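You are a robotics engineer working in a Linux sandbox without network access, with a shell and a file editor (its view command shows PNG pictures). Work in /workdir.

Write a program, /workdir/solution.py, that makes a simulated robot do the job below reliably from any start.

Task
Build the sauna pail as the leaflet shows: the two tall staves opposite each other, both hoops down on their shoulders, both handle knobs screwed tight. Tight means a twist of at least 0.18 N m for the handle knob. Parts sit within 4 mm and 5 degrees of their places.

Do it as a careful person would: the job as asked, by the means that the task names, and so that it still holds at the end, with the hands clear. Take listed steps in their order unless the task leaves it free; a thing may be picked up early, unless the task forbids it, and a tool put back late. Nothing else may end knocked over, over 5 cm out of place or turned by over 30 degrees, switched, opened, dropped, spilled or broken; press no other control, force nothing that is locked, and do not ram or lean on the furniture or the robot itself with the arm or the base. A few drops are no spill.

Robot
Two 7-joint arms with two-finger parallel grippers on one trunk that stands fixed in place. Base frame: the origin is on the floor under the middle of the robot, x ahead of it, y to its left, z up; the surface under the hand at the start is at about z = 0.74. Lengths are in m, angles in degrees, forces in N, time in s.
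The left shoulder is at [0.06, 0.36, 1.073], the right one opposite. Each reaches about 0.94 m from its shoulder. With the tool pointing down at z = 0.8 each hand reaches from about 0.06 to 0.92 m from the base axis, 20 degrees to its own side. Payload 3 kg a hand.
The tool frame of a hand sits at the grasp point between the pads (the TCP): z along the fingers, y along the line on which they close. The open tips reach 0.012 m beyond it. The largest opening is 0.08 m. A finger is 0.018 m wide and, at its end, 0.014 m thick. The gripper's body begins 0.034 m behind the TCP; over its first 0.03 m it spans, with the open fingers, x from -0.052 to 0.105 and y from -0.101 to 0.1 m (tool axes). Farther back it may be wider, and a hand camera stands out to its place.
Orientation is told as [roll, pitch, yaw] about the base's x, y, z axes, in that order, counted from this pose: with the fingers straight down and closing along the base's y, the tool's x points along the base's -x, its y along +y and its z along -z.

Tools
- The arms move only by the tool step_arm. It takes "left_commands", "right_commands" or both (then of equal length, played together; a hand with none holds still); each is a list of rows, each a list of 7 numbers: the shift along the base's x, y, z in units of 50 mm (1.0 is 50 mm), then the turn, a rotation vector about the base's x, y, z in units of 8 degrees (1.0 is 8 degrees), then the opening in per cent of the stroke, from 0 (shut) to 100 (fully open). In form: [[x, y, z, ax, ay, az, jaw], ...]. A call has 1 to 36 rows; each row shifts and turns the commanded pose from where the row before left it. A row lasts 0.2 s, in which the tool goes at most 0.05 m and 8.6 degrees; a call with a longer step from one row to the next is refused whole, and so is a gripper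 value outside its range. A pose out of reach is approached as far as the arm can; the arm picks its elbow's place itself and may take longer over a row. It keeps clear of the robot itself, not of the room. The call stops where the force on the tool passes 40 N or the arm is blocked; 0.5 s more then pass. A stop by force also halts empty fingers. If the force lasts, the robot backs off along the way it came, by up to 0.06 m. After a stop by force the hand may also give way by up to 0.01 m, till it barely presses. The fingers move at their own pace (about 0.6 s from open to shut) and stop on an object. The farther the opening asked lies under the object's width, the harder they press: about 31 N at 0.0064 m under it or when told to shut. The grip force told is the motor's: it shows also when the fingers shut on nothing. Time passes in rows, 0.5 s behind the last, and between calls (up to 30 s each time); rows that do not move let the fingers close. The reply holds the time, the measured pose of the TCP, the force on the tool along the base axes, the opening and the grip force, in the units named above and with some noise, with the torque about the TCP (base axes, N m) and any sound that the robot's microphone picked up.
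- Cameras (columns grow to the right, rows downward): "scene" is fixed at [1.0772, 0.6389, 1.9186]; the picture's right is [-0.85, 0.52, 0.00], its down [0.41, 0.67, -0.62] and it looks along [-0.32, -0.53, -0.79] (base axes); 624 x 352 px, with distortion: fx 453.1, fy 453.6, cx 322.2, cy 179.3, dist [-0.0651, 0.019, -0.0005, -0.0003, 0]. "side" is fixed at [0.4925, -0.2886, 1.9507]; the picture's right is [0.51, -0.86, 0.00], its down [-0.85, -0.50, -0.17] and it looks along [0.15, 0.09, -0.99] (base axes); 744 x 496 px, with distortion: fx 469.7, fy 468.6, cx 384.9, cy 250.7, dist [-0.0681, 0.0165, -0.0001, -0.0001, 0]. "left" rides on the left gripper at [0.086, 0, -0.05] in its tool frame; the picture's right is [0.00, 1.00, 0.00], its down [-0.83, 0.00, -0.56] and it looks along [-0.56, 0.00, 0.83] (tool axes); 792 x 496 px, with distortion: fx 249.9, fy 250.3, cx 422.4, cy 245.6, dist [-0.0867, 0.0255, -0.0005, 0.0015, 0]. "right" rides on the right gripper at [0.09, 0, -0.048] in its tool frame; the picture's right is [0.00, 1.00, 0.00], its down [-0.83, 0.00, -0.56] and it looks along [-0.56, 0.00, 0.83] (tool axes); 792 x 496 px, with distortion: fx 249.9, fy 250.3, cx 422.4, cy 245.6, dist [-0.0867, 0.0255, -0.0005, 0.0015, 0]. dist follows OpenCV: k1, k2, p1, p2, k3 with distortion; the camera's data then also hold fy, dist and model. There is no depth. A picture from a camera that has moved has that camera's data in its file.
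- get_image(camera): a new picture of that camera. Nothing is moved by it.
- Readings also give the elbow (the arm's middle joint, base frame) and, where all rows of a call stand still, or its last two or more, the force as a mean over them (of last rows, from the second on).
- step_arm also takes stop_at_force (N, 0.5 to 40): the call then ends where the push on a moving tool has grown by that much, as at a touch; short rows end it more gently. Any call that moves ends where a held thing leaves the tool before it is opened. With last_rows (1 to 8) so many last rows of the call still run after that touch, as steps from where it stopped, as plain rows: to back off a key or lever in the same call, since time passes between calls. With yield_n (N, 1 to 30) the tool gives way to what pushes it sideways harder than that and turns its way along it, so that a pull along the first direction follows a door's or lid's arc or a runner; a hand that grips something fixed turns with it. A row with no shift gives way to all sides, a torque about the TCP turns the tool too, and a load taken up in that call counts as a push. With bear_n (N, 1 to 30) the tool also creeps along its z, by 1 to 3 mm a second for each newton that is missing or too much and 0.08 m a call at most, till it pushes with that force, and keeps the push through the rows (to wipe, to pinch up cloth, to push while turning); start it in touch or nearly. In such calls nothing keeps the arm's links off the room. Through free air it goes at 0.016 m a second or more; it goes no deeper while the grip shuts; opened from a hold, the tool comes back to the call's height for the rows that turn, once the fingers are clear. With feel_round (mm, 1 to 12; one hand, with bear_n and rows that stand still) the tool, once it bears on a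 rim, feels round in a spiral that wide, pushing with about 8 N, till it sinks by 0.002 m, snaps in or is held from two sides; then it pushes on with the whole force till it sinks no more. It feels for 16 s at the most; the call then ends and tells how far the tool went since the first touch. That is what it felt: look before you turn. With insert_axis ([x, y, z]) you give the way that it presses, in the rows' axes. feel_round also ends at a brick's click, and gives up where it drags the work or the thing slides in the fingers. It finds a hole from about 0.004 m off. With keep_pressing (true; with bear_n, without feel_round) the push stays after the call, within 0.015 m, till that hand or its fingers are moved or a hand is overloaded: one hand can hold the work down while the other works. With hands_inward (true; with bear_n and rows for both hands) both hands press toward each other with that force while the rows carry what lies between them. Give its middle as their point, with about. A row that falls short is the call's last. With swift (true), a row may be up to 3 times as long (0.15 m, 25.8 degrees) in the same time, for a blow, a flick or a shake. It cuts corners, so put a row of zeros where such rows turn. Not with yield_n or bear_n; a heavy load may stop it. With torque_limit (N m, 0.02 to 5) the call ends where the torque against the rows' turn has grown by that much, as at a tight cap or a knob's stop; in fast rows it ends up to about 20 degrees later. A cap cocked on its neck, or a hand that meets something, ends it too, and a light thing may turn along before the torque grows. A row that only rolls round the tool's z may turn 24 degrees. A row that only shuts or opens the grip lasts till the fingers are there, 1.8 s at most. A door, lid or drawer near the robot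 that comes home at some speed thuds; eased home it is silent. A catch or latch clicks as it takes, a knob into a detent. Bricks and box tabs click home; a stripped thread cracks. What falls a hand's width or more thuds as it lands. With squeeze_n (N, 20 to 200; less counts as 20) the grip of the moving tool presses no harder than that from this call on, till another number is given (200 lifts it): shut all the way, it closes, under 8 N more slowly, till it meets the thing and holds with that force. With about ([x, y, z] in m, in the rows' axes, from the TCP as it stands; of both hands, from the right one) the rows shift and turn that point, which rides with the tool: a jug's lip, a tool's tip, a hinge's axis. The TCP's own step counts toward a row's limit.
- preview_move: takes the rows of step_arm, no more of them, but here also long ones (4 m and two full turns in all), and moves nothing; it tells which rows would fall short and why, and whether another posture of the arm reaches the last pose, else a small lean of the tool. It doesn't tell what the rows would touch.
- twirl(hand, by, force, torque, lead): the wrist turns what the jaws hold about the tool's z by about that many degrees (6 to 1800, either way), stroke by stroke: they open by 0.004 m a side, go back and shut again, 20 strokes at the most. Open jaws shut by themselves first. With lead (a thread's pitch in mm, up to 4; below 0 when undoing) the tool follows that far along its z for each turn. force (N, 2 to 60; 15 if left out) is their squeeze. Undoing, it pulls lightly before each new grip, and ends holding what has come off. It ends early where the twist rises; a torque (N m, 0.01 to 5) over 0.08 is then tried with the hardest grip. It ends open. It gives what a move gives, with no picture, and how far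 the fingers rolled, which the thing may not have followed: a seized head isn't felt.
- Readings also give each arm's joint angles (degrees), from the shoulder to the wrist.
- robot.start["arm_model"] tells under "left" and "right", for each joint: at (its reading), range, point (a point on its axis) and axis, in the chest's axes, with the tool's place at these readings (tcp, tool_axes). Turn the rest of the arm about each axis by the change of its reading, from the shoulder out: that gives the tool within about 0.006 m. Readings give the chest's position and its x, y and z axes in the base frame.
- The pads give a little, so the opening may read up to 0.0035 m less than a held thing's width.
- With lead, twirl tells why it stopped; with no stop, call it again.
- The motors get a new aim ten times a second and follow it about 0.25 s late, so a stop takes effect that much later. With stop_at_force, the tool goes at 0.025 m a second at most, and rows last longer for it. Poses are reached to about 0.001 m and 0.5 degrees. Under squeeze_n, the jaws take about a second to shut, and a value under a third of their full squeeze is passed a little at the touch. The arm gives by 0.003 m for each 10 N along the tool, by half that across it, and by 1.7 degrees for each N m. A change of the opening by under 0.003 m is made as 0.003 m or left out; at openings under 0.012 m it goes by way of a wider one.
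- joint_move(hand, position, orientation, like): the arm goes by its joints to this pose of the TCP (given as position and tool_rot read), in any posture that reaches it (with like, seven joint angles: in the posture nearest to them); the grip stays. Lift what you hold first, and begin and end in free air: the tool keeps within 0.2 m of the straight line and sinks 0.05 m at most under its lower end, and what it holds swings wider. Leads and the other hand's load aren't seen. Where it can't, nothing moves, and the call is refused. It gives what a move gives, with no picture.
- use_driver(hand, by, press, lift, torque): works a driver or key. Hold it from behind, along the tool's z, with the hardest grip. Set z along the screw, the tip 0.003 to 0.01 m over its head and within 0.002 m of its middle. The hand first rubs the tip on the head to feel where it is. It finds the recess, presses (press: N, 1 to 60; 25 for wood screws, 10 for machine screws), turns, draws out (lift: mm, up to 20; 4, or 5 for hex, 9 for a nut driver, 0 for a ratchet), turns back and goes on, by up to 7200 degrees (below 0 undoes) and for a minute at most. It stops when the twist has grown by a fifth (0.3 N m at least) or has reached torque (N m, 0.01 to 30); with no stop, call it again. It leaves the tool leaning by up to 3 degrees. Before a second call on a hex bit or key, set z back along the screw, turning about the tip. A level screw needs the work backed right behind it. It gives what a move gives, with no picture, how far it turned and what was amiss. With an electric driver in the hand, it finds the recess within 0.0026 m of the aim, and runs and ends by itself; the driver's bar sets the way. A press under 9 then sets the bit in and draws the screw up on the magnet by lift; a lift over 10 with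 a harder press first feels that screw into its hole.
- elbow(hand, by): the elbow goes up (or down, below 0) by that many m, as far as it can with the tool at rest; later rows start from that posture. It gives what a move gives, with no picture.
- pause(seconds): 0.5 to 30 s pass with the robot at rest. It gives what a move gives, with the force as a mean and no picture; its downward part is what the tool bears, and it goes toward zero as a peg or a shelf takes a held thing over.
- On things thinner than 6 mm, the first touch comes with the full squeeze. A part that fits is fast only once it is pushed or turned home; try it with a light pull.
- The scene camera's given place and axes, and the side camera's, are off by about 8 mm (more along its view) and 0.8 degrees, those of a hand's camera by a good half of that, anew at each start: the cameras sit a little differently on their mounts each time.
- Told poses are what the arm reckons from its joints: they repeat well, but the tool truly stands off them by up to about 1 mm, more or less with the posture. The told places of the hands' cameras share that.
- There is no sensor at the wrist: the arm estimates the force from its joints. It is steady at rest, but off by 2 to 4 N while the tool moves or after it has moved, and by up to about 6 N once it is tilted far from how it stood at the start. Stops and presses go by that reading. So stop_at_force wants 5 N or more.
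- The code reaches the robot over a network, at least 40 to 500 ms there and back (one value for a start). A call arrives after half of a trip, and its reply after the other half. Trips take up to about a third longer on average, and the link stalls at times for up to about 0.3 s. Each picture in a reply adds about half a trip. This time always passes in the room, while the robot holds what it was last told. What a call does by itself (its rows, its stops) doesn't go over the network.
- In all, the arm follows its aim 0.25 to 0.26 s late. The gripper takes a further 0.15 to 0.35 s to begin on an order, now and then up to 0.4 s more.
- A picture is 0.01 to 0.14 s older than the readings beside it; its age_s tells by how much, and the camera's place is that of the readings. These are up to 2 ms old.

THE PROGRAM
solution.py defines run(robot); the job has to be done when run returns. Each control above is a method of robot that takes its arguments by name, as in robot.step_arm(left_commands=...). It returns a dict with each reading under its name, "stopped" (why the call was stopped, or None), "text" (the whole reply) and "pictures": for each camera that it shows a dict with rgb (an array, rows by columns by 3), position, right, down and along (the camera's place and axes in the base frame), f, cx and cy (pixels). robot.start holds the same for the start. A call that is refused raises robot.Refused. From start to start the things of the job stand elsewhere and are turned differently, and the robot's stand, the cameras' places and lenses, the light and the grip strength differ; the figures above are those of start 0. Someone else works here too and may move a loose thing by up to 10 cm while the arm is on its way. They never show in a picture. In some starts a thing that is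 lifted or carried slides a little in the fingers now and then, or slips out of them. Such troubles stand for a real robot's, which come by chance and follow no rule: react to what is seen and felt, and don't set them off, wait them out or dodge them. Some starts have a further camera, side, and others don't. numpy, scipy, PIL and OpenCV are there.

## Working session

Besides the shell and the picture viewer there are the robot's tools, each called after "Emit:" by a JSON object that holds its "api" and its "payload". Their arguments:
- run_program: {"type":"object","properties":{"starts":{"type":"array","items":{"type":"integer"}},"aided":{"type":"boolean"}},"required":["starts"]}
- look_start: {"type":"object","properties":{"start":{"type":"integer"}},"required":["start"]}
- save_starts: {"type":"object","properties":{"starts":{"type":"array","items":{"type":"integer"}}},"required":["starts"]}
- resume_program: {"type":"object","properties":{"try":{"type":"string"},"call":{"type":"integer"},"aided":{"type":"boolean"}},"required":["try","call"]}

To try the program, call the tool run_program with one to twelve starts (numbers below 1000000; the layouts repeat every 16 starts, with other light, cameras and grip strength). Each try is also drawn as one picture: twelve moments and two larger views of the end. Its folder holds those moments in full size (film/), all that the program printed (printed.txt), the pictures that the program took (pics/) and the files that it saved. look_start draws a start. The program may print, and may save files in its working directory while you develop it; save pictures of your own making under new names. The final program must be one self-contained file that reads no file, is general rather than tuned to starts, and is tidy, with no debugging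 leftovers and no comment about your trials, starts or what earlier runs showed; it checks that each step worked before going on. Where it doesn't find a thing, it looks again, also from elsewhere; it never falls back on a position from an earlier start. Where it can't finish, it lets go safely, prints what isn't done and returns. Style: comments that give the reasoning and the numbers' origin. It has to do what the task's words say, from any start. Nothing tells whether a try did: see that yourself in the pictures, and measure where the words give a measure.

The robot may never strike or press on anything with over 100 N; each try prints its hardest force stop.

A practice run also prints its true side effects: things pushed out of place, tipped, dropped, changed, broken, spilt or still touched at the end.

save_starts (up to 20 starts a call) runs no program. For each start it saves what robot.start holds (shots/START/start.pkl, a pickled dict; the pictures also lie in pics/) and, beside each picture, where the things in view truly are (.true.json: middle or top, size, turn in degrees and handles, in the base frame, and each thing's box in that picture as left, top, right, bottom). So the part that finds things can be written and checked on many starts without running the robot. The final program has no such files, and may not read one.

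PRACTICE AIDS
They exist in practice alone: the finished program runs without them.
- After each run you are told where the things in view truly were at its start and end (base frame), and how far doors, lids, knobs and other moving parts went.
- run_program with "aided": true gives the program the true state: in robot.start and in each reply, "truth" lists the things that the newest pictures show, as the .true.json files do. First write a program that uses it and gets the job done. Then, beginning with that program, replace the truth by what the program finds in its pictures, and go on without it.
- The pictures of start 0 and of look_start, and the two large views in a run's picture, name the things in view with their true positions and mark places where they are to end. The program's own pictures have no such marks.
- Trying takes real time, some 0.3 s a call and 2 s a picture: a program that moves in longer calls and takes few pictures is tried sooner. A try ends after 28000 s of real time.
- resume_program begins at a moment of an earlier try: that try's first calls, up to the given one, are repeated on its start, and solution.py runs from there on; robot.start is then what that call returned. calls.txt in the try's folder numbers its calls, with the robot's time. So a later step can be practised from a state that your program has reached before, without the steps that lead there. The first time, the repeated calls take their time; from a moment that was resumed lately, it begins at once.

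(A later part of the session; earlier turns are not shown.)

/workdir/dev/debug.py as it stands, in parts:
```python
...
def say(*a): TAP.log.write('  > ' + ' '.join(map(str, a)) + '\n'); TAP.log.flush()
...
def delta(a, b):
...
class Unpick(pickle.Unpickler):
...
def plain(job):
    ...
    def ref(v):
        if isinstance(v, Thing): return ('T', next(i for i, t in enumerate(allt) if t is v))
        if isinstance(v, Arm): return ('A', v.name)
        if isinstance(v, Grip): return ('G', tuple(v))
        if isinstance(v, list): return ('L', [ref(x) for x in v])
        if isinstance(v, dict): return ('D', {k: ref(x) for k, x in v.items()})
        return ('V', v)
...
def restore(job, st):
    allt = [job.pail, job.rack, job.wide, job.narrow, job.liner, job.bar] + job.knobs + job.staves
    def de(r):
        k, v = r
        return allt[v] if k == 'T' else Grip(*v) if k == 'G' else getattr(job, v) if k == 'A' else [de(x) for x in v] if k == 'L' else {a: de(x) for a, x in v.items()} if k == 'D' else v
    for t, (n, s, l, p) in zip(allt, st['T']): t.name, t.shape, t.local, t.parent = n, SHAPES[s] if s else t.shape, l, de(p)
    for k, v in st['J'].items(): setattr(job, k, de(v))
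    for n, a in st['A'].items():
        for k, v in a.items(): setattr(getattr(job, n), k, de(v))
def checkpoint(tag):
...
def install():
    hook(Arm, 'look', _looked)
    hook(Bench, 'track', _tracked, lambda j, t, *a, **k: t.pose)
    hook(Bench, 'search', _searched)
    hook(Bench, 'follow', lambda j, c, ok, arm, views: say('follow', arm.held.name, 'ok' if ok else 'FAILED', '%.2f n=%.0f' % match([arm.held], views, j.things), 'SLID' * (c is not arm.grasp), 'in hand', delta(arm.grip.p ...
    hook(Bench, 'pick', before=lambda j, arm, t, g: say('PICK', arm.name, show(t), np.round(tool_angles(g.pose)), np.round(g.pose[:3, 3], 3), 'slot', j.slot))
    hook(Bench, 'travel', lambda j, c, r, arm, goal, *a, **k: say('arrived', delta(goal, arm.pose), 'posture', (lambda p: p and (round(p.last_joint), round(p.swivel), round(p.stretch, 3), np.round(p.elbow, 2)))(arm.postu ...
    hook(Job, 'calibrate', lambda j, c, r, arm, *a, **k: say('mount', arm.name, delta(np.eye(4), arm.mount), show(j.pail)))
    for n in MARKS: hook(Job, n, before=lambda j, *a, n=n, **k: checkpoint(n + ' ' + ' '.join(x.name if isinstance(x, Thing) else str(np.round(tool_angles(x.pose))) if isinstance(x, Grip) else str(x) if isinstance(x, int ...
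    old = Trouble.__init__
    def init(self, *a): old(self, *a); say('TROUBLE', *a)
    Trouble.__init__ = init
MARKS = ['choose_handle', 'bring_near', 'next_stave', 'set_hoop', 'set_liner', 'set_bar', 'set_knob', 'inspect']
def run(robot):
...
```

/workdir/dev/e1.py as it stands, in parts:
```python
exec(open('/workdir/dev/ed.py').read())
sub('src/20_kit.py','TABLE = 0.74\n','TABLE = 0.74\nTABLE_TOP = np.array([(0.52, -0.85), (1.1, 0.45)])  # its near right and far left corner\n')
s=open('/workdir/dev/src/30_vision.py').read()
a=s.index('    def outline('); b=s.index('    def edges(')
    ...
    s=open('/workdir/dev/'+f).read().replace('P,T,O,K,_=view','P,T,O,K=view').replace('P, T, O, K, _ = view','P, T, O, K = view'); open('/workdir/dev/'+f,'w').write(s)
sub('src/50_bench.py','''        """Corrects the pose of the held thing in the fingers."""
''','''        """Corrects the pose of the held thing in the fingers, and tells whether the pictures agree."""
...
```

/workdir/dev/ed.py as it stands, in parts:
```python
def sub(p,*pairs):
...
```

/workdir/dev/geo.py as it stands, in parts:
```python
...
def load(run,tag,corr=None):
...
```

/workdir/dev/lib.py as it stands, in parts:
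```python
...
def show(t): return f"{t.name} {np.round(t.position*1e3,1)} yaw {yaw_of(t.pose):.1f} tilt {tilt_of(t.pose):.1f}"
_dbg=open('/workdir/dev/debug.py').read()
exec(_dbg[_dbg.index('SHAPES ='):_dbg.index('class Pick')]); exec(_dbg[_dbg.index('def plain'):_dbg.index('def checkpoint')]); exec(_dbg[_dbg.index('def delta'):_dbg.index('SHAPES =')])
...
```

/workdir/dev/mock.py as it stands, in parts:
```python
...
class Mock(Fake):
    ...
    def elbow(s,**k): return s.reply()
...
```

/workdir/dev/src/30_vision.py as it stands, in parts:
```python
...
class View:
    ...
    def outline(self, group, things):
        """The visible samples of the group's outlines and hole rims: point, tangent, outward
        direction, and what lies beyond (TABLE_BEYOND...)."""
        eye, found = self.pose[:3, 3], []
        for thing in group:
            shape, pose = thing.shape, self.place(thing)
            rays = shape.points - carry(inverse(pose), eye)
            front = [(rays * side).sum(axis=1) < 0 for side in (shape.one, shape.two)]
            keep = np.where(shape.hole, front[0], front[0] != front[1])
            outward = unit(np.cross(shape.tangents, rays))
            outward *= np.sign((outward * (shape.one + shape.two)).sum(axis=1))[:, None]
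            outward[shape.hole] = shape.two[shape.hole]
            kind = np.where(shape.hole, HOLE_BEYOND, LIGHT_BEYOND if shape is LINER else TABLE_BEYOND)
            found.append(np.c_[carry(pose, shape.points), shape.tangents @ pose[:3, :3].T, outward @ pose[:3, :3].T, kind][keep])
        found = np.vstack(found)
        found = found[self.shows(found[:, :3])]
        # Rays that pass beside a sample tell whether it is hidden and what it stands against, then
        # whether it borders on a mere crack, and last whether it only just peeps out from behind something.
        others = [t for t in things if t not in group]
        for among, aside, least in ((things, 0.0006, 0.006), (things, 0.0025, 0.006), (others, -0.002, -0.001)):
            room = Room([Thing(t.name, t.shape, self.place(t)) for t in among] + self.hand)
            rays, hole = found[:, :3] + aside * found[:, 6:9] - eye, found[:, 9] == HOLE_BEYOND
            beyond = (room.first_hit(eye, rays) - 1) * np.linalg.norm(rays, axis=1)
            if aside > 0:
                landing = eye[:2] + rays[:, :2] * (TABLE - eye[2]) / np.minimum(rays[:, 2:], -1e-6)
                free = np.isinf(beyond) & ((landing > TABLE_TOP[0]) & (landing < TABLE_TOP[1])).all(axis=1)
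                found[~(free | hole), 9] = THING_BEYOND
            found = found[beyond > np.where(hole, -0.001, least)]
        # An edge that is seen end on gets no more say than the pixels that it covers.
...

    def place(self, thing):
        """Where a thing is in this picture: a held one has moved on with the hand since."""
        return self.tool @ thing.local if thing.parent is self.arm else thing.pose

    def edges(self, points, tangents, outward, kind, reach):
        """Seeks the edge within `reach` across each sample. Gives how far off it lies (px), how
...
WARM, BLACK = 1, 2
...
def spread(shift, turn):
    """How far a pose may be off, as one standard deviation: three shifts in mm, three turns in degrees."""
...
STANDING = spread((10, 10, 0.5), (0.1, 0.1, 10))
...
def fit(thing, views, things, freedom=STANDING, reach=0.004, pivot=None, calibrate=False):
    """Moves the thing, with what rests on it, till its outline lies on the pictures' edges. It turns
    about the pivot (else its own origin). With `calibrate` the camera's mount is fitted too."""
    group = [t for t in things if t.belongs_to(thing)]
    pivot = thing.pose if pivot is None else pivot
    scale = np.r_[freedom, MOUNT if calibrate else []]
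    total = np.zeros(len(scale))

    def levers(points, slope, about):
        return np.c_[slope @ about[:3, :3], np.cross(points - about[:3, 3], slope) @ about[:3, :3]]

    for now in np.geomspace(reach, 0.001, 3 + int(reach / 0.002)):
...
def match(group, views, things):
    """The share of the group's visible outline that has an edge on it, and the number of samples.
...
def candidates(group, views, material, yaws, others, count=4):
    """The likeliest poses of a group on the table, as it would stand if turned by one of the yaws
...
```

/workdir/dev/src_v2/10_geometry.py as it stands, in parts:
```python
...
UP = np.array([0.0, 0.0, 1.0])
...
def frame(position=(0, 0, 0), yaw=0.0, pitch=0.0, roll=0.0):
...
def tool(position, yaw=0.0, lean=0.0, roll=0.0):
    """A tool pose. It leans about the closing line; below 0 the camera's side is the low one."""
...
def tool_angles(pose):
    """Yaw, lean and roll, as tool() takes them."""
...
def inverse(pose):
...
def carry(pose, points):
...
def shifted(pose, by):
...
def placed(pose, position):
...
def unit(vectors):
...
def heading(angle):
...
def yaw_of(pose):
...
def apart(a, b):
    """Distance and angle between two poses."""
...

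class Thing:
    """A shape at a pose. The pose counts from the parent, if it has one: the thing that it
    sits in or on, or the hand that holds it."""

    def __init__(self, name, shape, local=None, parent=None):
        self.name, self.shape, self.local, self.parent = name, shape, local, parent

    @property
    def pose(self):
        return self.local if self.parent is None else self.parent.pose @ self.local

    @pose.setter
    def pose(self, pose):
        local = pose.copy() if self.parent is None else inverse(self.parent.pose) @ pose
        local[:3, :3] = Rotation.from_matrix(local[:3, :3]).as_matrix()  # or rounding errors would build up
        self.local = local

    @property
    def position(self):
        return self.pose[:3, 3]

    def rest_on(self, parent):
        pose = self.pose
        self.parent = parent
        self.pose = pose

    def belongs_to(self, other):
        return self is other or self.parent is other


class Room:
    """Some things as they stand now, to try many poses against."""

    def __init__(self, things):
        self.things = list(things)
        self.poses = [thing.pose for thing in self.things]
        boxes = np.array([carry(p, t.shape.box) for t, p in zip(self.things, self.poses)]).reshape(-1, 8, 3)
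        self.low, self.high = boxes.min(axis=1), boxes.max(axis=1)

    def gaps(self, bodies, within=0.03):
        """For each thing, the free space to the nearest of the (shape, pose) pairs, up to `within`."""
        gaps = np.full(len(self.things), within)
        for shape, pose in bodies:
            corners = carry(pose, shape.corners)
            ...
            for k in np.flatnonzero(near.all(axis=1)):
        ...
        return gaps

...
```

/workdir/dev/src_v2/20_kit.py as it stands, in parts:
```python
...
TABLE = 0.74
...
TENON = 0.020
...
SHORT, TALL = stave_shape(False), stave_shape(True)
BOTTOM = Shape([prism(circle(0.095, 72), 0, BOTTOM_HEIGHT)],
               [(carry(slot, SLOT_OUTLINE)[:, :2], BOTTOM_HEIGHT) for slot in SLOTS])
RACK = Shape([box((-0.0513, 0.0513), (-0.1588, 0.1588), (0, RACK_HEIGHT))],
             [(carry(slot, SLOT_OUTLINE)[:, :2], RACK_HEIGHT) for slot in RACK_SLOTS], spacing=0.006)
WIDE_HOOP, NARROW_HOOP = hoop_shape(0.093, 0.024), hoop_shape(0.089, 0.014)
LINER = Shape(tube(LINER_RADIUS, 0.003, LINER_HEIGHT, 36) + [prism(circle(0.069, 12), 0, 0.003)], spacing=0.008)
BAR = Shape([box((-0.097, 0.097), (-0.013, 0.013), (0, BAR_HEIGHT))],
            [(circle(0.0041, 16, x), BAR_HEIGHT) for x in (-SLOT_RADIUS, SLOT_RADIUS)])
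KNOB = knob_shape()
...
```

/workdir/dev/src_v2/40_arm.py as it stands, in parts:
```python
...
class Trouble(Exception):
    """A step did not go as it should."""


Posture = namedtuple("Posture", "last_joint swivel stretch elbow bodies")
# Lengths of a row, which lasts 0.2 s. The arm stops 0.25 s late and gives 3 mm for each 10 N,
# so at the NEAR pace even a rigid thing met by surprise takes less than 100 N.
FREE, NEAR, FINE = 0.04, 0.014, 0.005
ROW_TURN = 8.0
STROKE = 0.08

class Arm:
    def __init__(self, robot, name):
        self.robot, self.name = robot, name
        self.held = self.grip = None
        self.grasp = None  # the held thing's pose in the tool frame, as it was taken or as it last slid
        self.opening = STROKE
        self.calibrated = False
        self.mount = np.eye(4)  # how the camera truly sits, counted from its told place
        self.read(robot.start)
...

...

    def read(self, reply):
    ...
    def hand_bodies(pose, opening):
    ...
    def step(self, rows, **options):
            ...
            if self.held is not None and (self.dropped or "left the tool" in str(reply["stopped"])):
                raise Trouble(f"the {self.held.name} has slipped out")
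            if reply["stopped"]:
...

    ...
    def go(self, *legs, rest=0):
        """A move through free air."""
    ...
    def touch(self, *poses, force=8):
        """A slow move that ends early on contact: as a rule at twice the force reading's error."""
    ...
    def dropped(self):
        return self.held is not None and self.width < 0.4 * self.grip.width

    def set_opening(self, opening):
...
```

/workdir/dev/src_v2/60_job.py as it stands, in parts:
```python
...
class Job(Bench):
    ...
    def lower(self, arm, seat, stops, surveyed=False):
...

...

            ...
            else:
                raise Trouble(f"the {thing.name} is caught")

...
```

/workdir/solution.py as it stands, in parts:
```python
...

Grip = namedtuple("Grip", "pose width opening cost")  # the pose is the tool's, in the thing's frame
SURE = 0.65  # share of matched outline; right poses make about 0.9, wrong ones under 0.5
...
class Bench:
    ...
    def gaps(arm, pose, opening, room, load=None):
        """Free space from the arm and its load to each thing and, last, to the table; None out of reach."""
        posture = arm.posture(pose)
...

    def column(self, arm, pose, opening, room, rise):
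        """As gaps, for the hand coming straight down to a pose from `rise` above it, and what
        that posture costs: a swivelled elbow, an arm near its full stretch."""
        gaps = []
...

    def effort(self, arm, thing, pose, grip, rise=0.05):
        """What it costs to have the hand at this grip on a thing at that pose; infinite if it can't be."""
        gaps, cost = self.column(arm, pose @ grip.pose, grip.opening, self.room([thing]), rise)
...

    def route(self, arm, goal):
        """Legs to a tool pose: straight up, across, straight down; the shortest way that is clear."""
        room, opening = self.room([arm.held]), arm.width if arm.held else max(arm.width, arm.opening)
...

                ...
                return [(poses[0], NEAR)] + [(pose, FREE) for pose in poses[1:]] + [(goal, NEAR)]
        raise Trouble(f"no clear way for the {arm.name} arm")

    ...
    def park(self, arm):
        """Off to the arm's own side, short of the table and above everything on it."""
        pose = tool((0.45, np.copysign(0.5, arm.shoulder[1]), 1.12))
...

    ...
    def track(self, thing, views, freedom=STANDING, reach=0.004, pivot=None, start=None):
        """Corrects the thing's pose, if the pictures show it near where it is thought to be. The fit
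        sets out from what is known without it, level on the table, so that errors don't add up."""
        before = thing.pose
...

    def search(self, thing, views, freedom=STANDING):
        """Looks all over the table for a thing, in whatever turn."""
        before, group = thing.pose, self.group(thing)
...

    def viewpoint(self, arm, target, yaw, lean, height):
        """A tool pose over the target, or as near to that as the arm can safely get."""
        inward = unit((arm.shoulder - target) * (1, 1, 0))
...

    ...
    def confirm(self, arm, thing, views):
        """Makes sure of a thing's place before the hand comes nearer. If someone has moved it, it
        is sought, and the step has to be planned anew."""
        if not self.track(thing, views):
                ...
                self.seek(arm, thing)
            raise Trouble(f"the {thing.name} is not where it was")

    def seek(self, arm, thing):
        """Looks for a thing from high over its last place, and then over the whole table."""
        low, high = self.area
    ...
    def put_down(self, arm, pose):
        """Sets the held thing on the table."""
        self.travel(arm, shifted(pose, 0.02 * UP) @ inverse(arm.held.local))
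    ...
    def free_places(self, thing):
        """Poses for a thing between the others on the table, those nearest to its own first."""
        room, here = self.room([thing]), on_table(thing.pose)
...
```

```bash
cd /workdir; cat > dev/e2.py <<'E'
exec(open('/workdir/dev/ed.py').read())
s=open('/workdir/dev/src/10_geometry.py').read()
a=s.index('class Thing:'); b=s.index('class Room:')
s=s[:a]+'''class Place:
    """A pose that counts from a parent, if it has one: a thing to sit in or on, or a hand."""

    def __init__(self, local, parent=None):
        self.local, self.parent = local, parent

    @property
    def pose(self):
        return self.local if self.parent is None else self.parent.pose @ self.local

    @pose.setter
    def pose(self, pose):
        local = pose.copy() if self.parent is None else inverse(self.parent.pose) @ pose
        local[:3, :3] = Rotation.from_matrix(local[:3, :3]).as_matrix()  # or rounding errors would build up
        self.local = local

    @property
    def position(self):
        return self.pose[:3, 3]


class Thing(Place):
    def __init__(self, name, shape, local, parent=None):
        super().__init__(local, parent)
        self.name, self.shape = name, shape

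    @property
    def place(self):
        return Place(self.local, self.parent)

    @place.setter
    def place(self, place):
        self.local, self.parent = place.local, place.parent

    def excess(self, seat):
        """How far its highest-standing corner is over where it would be on the seat."""
        return (carry(self.pose, self.shape.corners) - carry(seat.pose, self.shape.corners))[:, 2].max()


'''+s[b:]
open('/workdir/dev/src/10_geometry.py','w').write(s)
sub('src/30_vision.py','[t for t in things if t.belongs_to(thing)]','[t for t in things if thing in (t, t.parent)]',
    'shape, pose = thing.shape, self.place(thing)','shape, pose = thing.shape, self.pose_of(thing)',
    'Thing(t.name, t.shape, self.place(t))','Thing(t.name, t.shape, self.pose_of(t))','def place(self, thing)','def pose_of(self, thing)')
sub('src/40_arm.py','''        self.held = self.grip = None
        self.grasp = None  # the held thing's pose in the tool frame, as it was taken or as it last slid
''','''        self.held = self.grip = None
        self.grasp = None  # the held thing's pose in the tool frame, as it was taken or as it last slid
        self.in_sight = False  # whether the last picture agreed with that
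        self.source = self.target = None  # the held thing's places: where it was, where it is to go
''','''        return self.held is not None and self.width < 0.4 * self.grip.width
''','''        return self.held is not None and self.width < 0.001  # half the thinnest wall
''')
s=open('/workdir/dev/debug.py').read()
s=s.replace("        if isinstance(v, Arm): return ('A', v.name)\n","        if isinstance(v, Place): return ('P', (v.local, ref(v.parent)))\n        if isinstance(v, Arm): return ('A', v.name)\n")
s=s.replace("return allt[v] if k == 'T' else","return allt[v] if k == 'T' else Place(v[0], de(v[1])) if k == 'P' else")
s=s.replace("    for k, v in st['J'].items(): setattr(job, k, de(v))\n","    for k, v in st['J'].items():\n        if not isinstance(getattr(type(job), k, None), property): setattr(job, k, de(v))\n")
s=s.replace("np.round(g.pose[:3, 3], 3), 'slot', j.slot))","np.round(g.pose[:3, 3], 3)))").replace("before=lambda j, arm, t, g: say('PICK'","before=lambda j, arm, t, g, *a, **k: say('PICK'")
s=s.replace("'ok' if ok else 'FAILED', '%.2f n=%.0f' % match([arm.held]","'ok' if arm.in_sight else 'FAILED', '%.2f n=%.0f' % match([arm.held]")
s=s.replace("MARKS = ['choose_handle', 'bring_near', 'next_stave', 'set_hoop', 'set_liner', 'set_bar', 'set_knob', 'inspect']","MARKS = ['place_bottom', 'make_room', 'next_stave', 'set_hoop', 'set_liner', 'set_bar', 'set_knob', 'inspect', 'locate', 'finish', 'tighten']")
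open('/workdir/dev/debug.py','w').write(s)
E
python dev/e2.py
cat > dev/src/50_bench.py <<'E'


# ------------------------------------------------------------------ the bench
# What is known of the things, and the skills that all steps share: travel, look, pick and place.

Grip = namedtuple("Grip", "pose width opening cost")  # the pose is the tool's, in the thing's frame
# Shares of matched outline. The staves' play costs a group of parts some of its share; a single
# thing needs more, since a bar that is shifted along itself still matches with its long edges.
SURE, CERTAIN = 0.65, 0.78
FEW = 15  # samples: with fewer in sight, a picture tells nothing of a thing
CLEAR = 0.016  # kept round the hand and its load on the way
SNUG = 0.003  # the least gap between the hand and what it works beside
CEILING = 1.25
TOLERANCE = 0.004  # the task's
# Flat pads fix a held thing but for sliding along them and turning about the closing line.
# A tall stave that has slid down to its round stud can turn about that as well.
IN_HAND = spread((1, 2, 1), (0.7, 1, 0.3))
SLID = spread((5, 2, 5), (0.7, 8, 0.3))
BY_THE_STUD = spread((5, 2, 5), (2, 8, 5))
LEANING = spread((0.3, 0.3, 0.5), (0.6, 0.6, 0.7))  # a tenon's play in its slot
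SETTLED = spread((0.5, 0.5, 0.5), (0.05, 0.05, 0.2))
# Aims (x, y, yaw) for a part that catches: the same once more, then about one clearance to each side.
NUDGES = [(0, 0, 0), (0, 0, 0), (0.0012, 0, 0.7), (-0.0012, 0, -0.7), (0, 0.0012, -0.7), (0, -0.0012, 0.7)]
# What a thing is made of, the yaws for the rough search, and the turns that only the edges tell apart.
HALF_TURN = range(0, 180, 4)
APPEARANCE = {BOTTOM: (WARM, [0], (0, -10, 10, -20, -30)), RACK: (WARM, HALF_TURN, (0, 180)), LINER: (BLACK, [0], [0]),
              WIDE_HOOP: (WARM, HALF_TURN, [0]), NARROW_HOOP: (WARM, HALF_TURN, [0]), BAR: (WARM, HALF_TURN, [0]),
              KNOB: (WARM, [0], (0, 20, 40))}


def on_table(pose):
    return frame((*pose[:2, 3], TABLE), yaw_of(pose))


class Bench:
    def __init__(self, robot):
        self.robot = robot
        self.left, self.right = Arm(robot, "left"), Arm(robot, "right")
        self.things = []
        self.area = None  # the part of the table that the things were found on

    def group(self, thing):
        return [thing] + [t for t in self.things if t.parent is thing]

    def room(self, without=()):
        return Room(t for t in self.things if t not in without)

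    # -------------------------------------------------------------- keeping clear

    @staticmethod
    def gaps(arm, pose, opening, room, load=None):
        """Free space from the arm and its load to each thing and, last, to the table; None out of reach."""
        posture = arm.posture(pose)
        if posture is None:
            return None
        bodies = arm.hand_bodies(pose, opening) + posture.bodies
        if load is not None:
            bodies.append((load.shape, pose @ load.local))
        return np.r_[room.gaps(bodies), min(carry(p, s.corners)[:, 2].min() for s, p in bodies) - TABLE]

    def column(self, arm, pose, opening, room, rise):
        """As gaps, for the hand coming straight down to a pose from `rise` above it, and what
        that posture costs: a swivelled elbow, an arm near its full stretch."""
        gaps = []
        for height in np.linspace(rise, 0, 2 + int(rise / 0.06)):
            gaps.append(self.gaps(arm, shifted(pose, height * UP), opening, room))
            if gaps[-1] is None:
                return None, np.inf
        postures = [arm.posture(shifted(pose, height * UP)) for height in (0, rise)]
        return np.min(gaps, axis=0), max((p.swivel / 30) ** 2 + max(0, p.stretch - 0.69) / 0.02 for p in postures)

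    def effort(self, arm, thing, pose, grip, rise=0.05):
        """What it costs to have the hand at this grip on a thing at that pose; infinite if it can't be."""
        gaps, cost = self.column(arm, pose @ grip.pose, grip.opening, self.room([thing]), rise)
        if gaps is None or gaps[:-1].min() < SNUG or gaps[-1] < 0.0005:
            return np.inf
        return cost + grip.cost + SNUG / gaps[:-1].min()

    def route(self, arm, goal):
        """Legs to a tool pose: straight up, across, straight down; the shortest way that is clear."""
        room, opening = self.room([arm.held]), arm.width if arm.held else max(arm.width, arm.opening)
        ends = [arm.pose, goal]

        def clear(pose):
            # Close to its ends the way is taken slowly, and may pass nearer.
            gaps = self.gaps(arm, pose, opening, room, arm.held)
            along = min(np.linalg.norm(pose[:2, 3] - p[:2, 3]) for p in ends)
            return gaps is not None and gaps.min() >= min(CLEAR, 0.006 + along / 4)

        def raised(pose, z):
            while z > pose[2, 3] and arm.posture(shifted(pose, (z - pose[2, 3]) * UP)) is None:
                z -= 0.005
            return shifted(pose, max(0, z - pose[2, 3]) * UP)

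        def passable(poses):
            path, last_joint = [], arm.joints[6]
            for a, b in zip(poses, poses[1:]):
                line, last_joint = arm.line(a, b, last_joint, 0.02, 10)
                path += line
            return all(clear(pose) for first in (3, 1, 0, 2) for pose in path[first::4])

        # A way may bend once, at any stage of the hand's turn. It costs the rows that it takes.
        ways, bends = [], [np.zeros(3)] + [size * heading(a) for a in range(0, 360, 45) for size in (0.07, 0.14)]
        turning = [arm.pose] + arm.line(arm.pose, goal, arm.joints[6], np.inf)[0]
        for z in np.arange(min(p[2, 3] for p in ends), CEILING, 0.015):
            start, end = (raised(p, z) for p in ends)
            if clear(start) and clear(end):
                a, b, turn = start[:3, 3], end[:3, 3], len(turning) - 1
                climb = (a[2] + b[2]) / NEAR
                ways.append((climb + np.hypot(np.linalg.norm(b - a) / FREE, turn), [start, end]))
                for middle, bend, done in itertools.product((a, (a + b) / 2, b), bends, {0, turn // 2, turn}):
                    via = middle + bend
                    cost = np.hypot(np.linalg.norm(via - a) / FREE, done) + np.hypot(np.linalg.norm(b - via) / FREE, turn - done)
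                    ways.append((climb + cost + 3, [start, placed(turning[done], via), end]))
                # A long turn may need a detour to where the arm reaches with the hand any way round.
                via = (a + b) / 2 - arm.shoulder
                via = arm.shoulder + 0.5 * unit(via * (1, 1, 0)) + via * UP
                cost = (np.linalg.norm(via - a) + np.linalg.norm(via - b)) / FREE + turn
                ways.append((climb + cost + 6, [start] + [placed(turning[done], via) for done in (0, turn // 2, turn)] + [end]))
        for _, poses in sorted(ways, key=lambda way: way[0]):
            if clear(poses[1]) and passable(poses):
                return [(poses[0], NEAR)] + [(pose, FREE) for pose in poses[1:]] + [(goal, NEAR)]
        raise Trouble(f"no clear way for the {arm.name} arm")

    def travel(self, arm, goal):
        arm.go(*self.route(arm, goal), rest=1)
        # The arm swivels its elbow down to get round its joints' limits, and leaves it there.
        posture = arm.posture(arm.pose)
        if posture is not None and arm.elbow[2] < posture.elbow[2] - 0.015:
            arm.read(self.robot.elbow(hand=arm.name, by=float(posture.elbow[2] - arm.elbow[2])))

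    def park(self, arm):
        """Off to the arm's own side, short of the table and above everything on it."""
        pose = tool((0.45, np.copysign(0.5, arm.shoulder[1]), 1.12))
        if apart(arm.pose, pose)[0] > 0.02:
            self.travel(arm, pose)

    # -------------------------------------------------------------- looking

    def shown(self, thing, views):
        """Whether the pictures show the thing, and what rests on it, at its present pose."""
        group = self.group(thing)
        share, count = match(group, views, self.things)
        return count >= FEW and share >= (SURE if thing.parent or len(group) > 1 else CERTAIN)

    def track(self, thing, views, freedom=STANDING, reach=0.004, start=None):
        """Corrects the thing's pose, if the pictures show it near where it is thought to be. The fit
        sets out from what is known without it, level on the table, so that errors don't add up."""
        before = thing.pose
        thing.pose = on_table(before) if start is None else start
        fit(thing, views, self.things, freedom, reach)
        if self.shown(thing, views):
            return True
        thing.pose = before
        return False

    def search(self, thing, views, freedom=STANDING):
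        """Looks all over the table for a thing, in whatever turn."""
        before, group = thing.pose, self.group(thing)
        others = [t for t in self.things if t not in group]
        material, yaws, turns = APPEARANCE[thing.shape]
        best = SURE if len(group) > 1 else CERTAIN, None
        for pose in candidates(group, views, material, yaws, others):
            for turn in turns:
                thing.pose = frame(pose[:3, 3], turn) @ frame(-pose[:3, 3]) @ pose
                fit(thing, views, others + group, freedom, reach=0.008)
                share, count = match(group, views, others + group)
                if count >= FEW and share > best[0] and Room(others).gaps([(thing.shape, thing.pose)]).min(initial=1) > -0.003:
                    best = share, thing.pose
        thing.pose = before if best[1] is None else best[1]
        return best[1] is not None

    def viewpoint(self, arm, target, yaw, lean, height):
        """A tool pose over the target, or as near to that as the arm can safely get."""
        inward = unit((arm.shoulder - target) * (1, 1, 0))
        for rise, back in sorted(itertools.product(np.arange(0, 0.25, 0.05), repeat=2), key=sum):
            pose = tool(target + back * inward + (height + rise) * UP, yaw, lean)
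            gaps, cost = self.column(arm, pose, STROKE, self.room([arm.held]), 0.05)
            if cost < 1 and gaps.min() >= 0.025:
                return pose
        return None

    def views_of(self, arm, target, angles, height, back=0.0):
        """Pictures with the hand at each (yaw, lean), over the target or `back` from it on the camera's side."""
        views = []
        for yaw, lean in angles:
            pose = self.viewpoint(arm, target - back * heading(yaw), yaw, lean, height)
            if pose is not None:
                self.travel(arm, pose)
                views.append(arm.look())
        return views

    def confirm(self, arm, thing, views):
        """Makes sure of a thing's place before the hand comes nearer. If someone has moved it, it
        is sought, and the step has to be planned anew."""
        if not self.track(thing, views):
            if not self.search(thing, views):
                self.seek(arm, thing)
            raise Trouble(f"the {thing.name} is not where it was")

    def seek(self, arm, thing):
        """Looks for a thing from high over its last place, and then over the whole table."""
        low, high = self.area
        views = []
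        for (x, y), yaw in [(thing.position[:2], 0), (thing.position[:2], 90)] + [
                ((low[0] + 0.1, low[1] + share * (high[1] - low[1])), 0) for share in (0.5, 0.15, 0.85)]:
            views += self.views_of(arm, np.array([x, y, TABLE]), [(yaw, 0)], 0.3)
            if views and self.search(thing, views):
                return True
        return False

    def follow(self, arm, views):
        """Corrects the pose of the held thing in the fingers."""
        thing, pivot = arm.held, tool(arm.position, tool_angles(arm.pose)[0])

        def trial(slide, swing, freedom, reach):
            thing.pose = pivot @ frame((0, 0, slide), pitch=swing) @ inverse(pivot) @ arm.pose @ arm.grasp
            fit(thing, views, self.things, freedom, reach, pivot)
            return (*match([thing], views, self.things), thing.local)

        before = thing.local
        share, count, local = trial(0, 0, IN_HAND, 0.004)
        if count >= FEW and share < CERTAIN:
            # It may have slid down the pads, as far as a stud is long, or swung about the closing line.
            freedom = BY_THE_STUD if arm.width < arm.grip.width - 0.003 else SLID
            slid = max((trial(slide, swing, freedom, 0.008) for slide in np.arange(0, 0.04, 0.009) for swing in (0, -7, 7, -15, 15)),
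                       key=lambda result: result[0] * min(result[1], count))
            if slid[0] * min(slid[1] / count, 1) > max(SURE, share + 0.15):
                share, count, arm.grasp = slid
                local = arm.grasp
        arm.in_sight = count < FEW or share >= SURE  # the pail hides what goes down beside it
        thing.local = local if count >= FEW and share >= SURE else before

    # -------------------------------------------------------------- handling

    def pick(self, arm, thing, grip, lift=0.05):
        """Hovers over the thing, looks once more, takes it, lifts it clear and sees how it hangs."""
        top = carry(thing.pose, thing.shape.corners)[:, 2].max()
        rise = max(0.0, top - (thing.pose @ grip.pose)[2, 3]) + 0.035  # the fingertips stay 20 mm over it
        arm.opening = grip.opening
        self.travel(arm, shifted(thing.pose @ grip.pose, rise * UP))
        self.confirm(arm, thing.parent or thing, [arm.look()])
        pose = thing.pose @ grip.pose
        arm.go((shifted(pose, rise * UP), NEAR), (pose, 0.01))
        arm.set_opening(0.0)
        arm.held, arm.grip, arm.grasp, arm.source, arm.target = thing, grip, inverse(grip.pose), thing.place, None
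        thing.place = Place(arm.grasp, arm)
        if arm.dropped or abs(arm.width - grip.width) > 0.003:
            raise Lost(arm)
        arm.go((shifted(pose, lift * UP), NEAR), rest=1)
        self.follow(arm, [arm.look()])

    def release(self, arm, place):
        arm.held.place, arm.held = place, None
        arm.set_opening(arm.grip.opening)

    @staticmethod
    def holding(arm, seat, offset=(0, 0, 0), yaw=0):
        """The tool pose that puts the held thing at that offset from a seat."""
        return seat.pose @ frame(offset, yaw) @ inverse(arm.held.local)

    def suits(self, arm, seat, rise=0.03):
        """Whether the thing can be seated as it now sits in the fingers. A knob has to lie on the wrist's axis."""
        grip = arm.grip._replace(pose=inverse(arm.grasp))
        slide, swing = apart(grip.pose, arm.grip.pose)
        if slide < 0.002 and swing < 2:
            return arm.in_sight
        return arm.in_sight and arm.held.shape is not KNOB and self.effort(arm, arm.held, seat.pose, grip, rise) < np.inf

    def watch(self, arm, seat):
        """Looks at the held thing on its way to a seat, and gives the picture."""
        view = arm.look()
        self.follow(arm, [view])
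        if seat is not arm.source and not self.suits(arm, seat):
            raise Trouble(f"the {arm.held.name} has slid in the fingers")
        return view

    def lower(self, arm, seat, stops, surveyed=False):
        """Brings the held thing down onto a seat and lets go. It looks at each stop, which is an
        offset from the seat, and then goes exactly over the next one before it sinks. A thing
        that catches may just tilt in the fingers, unfelt, so the picture has to show it down.
        It shows the thing and the seat together, so that most errors of the camera cancel."""
        thing, base = arm.held, seat.parent

        def look():
            views = [self.watch(arm, seat)]
            if not surveyed:
                self.track(base, views, SETTLED, reach=0.002, start=base.pose)

        self.travel(arm, self.holding(arm, seat, stops[0]))
        views = [self.watch(arm, seat)]
        if not surveyed:
            self.confirm(arm, base, views)
        for here, there in zip(stops, stops[1:] + [(0, 0, -0.003)]):
            for x, y, yaw in NUDGES:
                above, below = (self.holding(arm, seat, (there[0] + x, there[1] + y, z), yaw) for z in (here[2], there[2]))
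                arm.touch(above, below)
                if thing.shape in (SHORT, TALL) and 0.002 < thing.excess(seat) < TENON - 0.0025:
                    arm.touch(below, force=20)  # the tenon has entered, but binds
                look()
                say('excess', thing.name, round(1e3 * thing.excess(seat), 1), 'of', round(1e3 * there[2]), delta(seat.pose, thing.pose))
                if thing.excess(seat) < max(there[2] + 0.005, TOLERANCE):
                    break
                back = max(0.002, self.holding(arm, seat, here)[2, 3] - arm.position[2])
                arm.go((shifted(arm.pose, back * UP), FINE), rest=1)
                look()
            else:
                raise Trouble(f"the {thing.name} is caught")
        self.release(arm, seat)

    def put_down(self, arm, pose):
        """Sets the held thing on the table."""
        place = Place(pose)
        self.travel(arm, self.holding(arm, place, (0, 0, 0.03)))
        self.follow(arm, [arm.look()])
        arm.touch(self.holding(arm, place, (0, 0, -0.002)))
        self.release(arm, place)

    def free_places(self, thing, turns=range(-90, 90, 15), pitch=0.025):
        """Poses for a thing between the others on the table, those nearest to its own first."""
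        room, here = self.room(self.group(thing)), on_table(thing.pose)
        shifts = pitch * np.arange(-12, 13)
        for x, y, turn in sorted(itertools.product(shifts, shifts, turns), key=lambda p: np.linalg.norm((p[0], p[1], p[2] / 900))):
            pose = frame(here[:3, 3] + (x, y, 0), yaw_of(here) + turn)
            corners = carry(pose, thing.shape.corners)[:, :2]
            if ((corners > self.area[0]) & (corners < self.area[1])).all():
                if room.gaps([(thing.shape, pose)]).min() > 0.008:
                    yield pose
E
python - <<'E'
exec(open('/workdir/dev/ed.py').read())
sub('src/40_arm.py','''    """A step did not go as it should."""

''','''    """A step did not go as it should."""


class Lost(Trouble):
    def __init__(self, arm):
        super().__init__(f"the {arm.held.name} is not in the fingers")
        self.arm = arm

''','raise Trouble(f"the {self.held.name} has slipped out")','raise Lost(self)')
E
```

```text
(no output)
```

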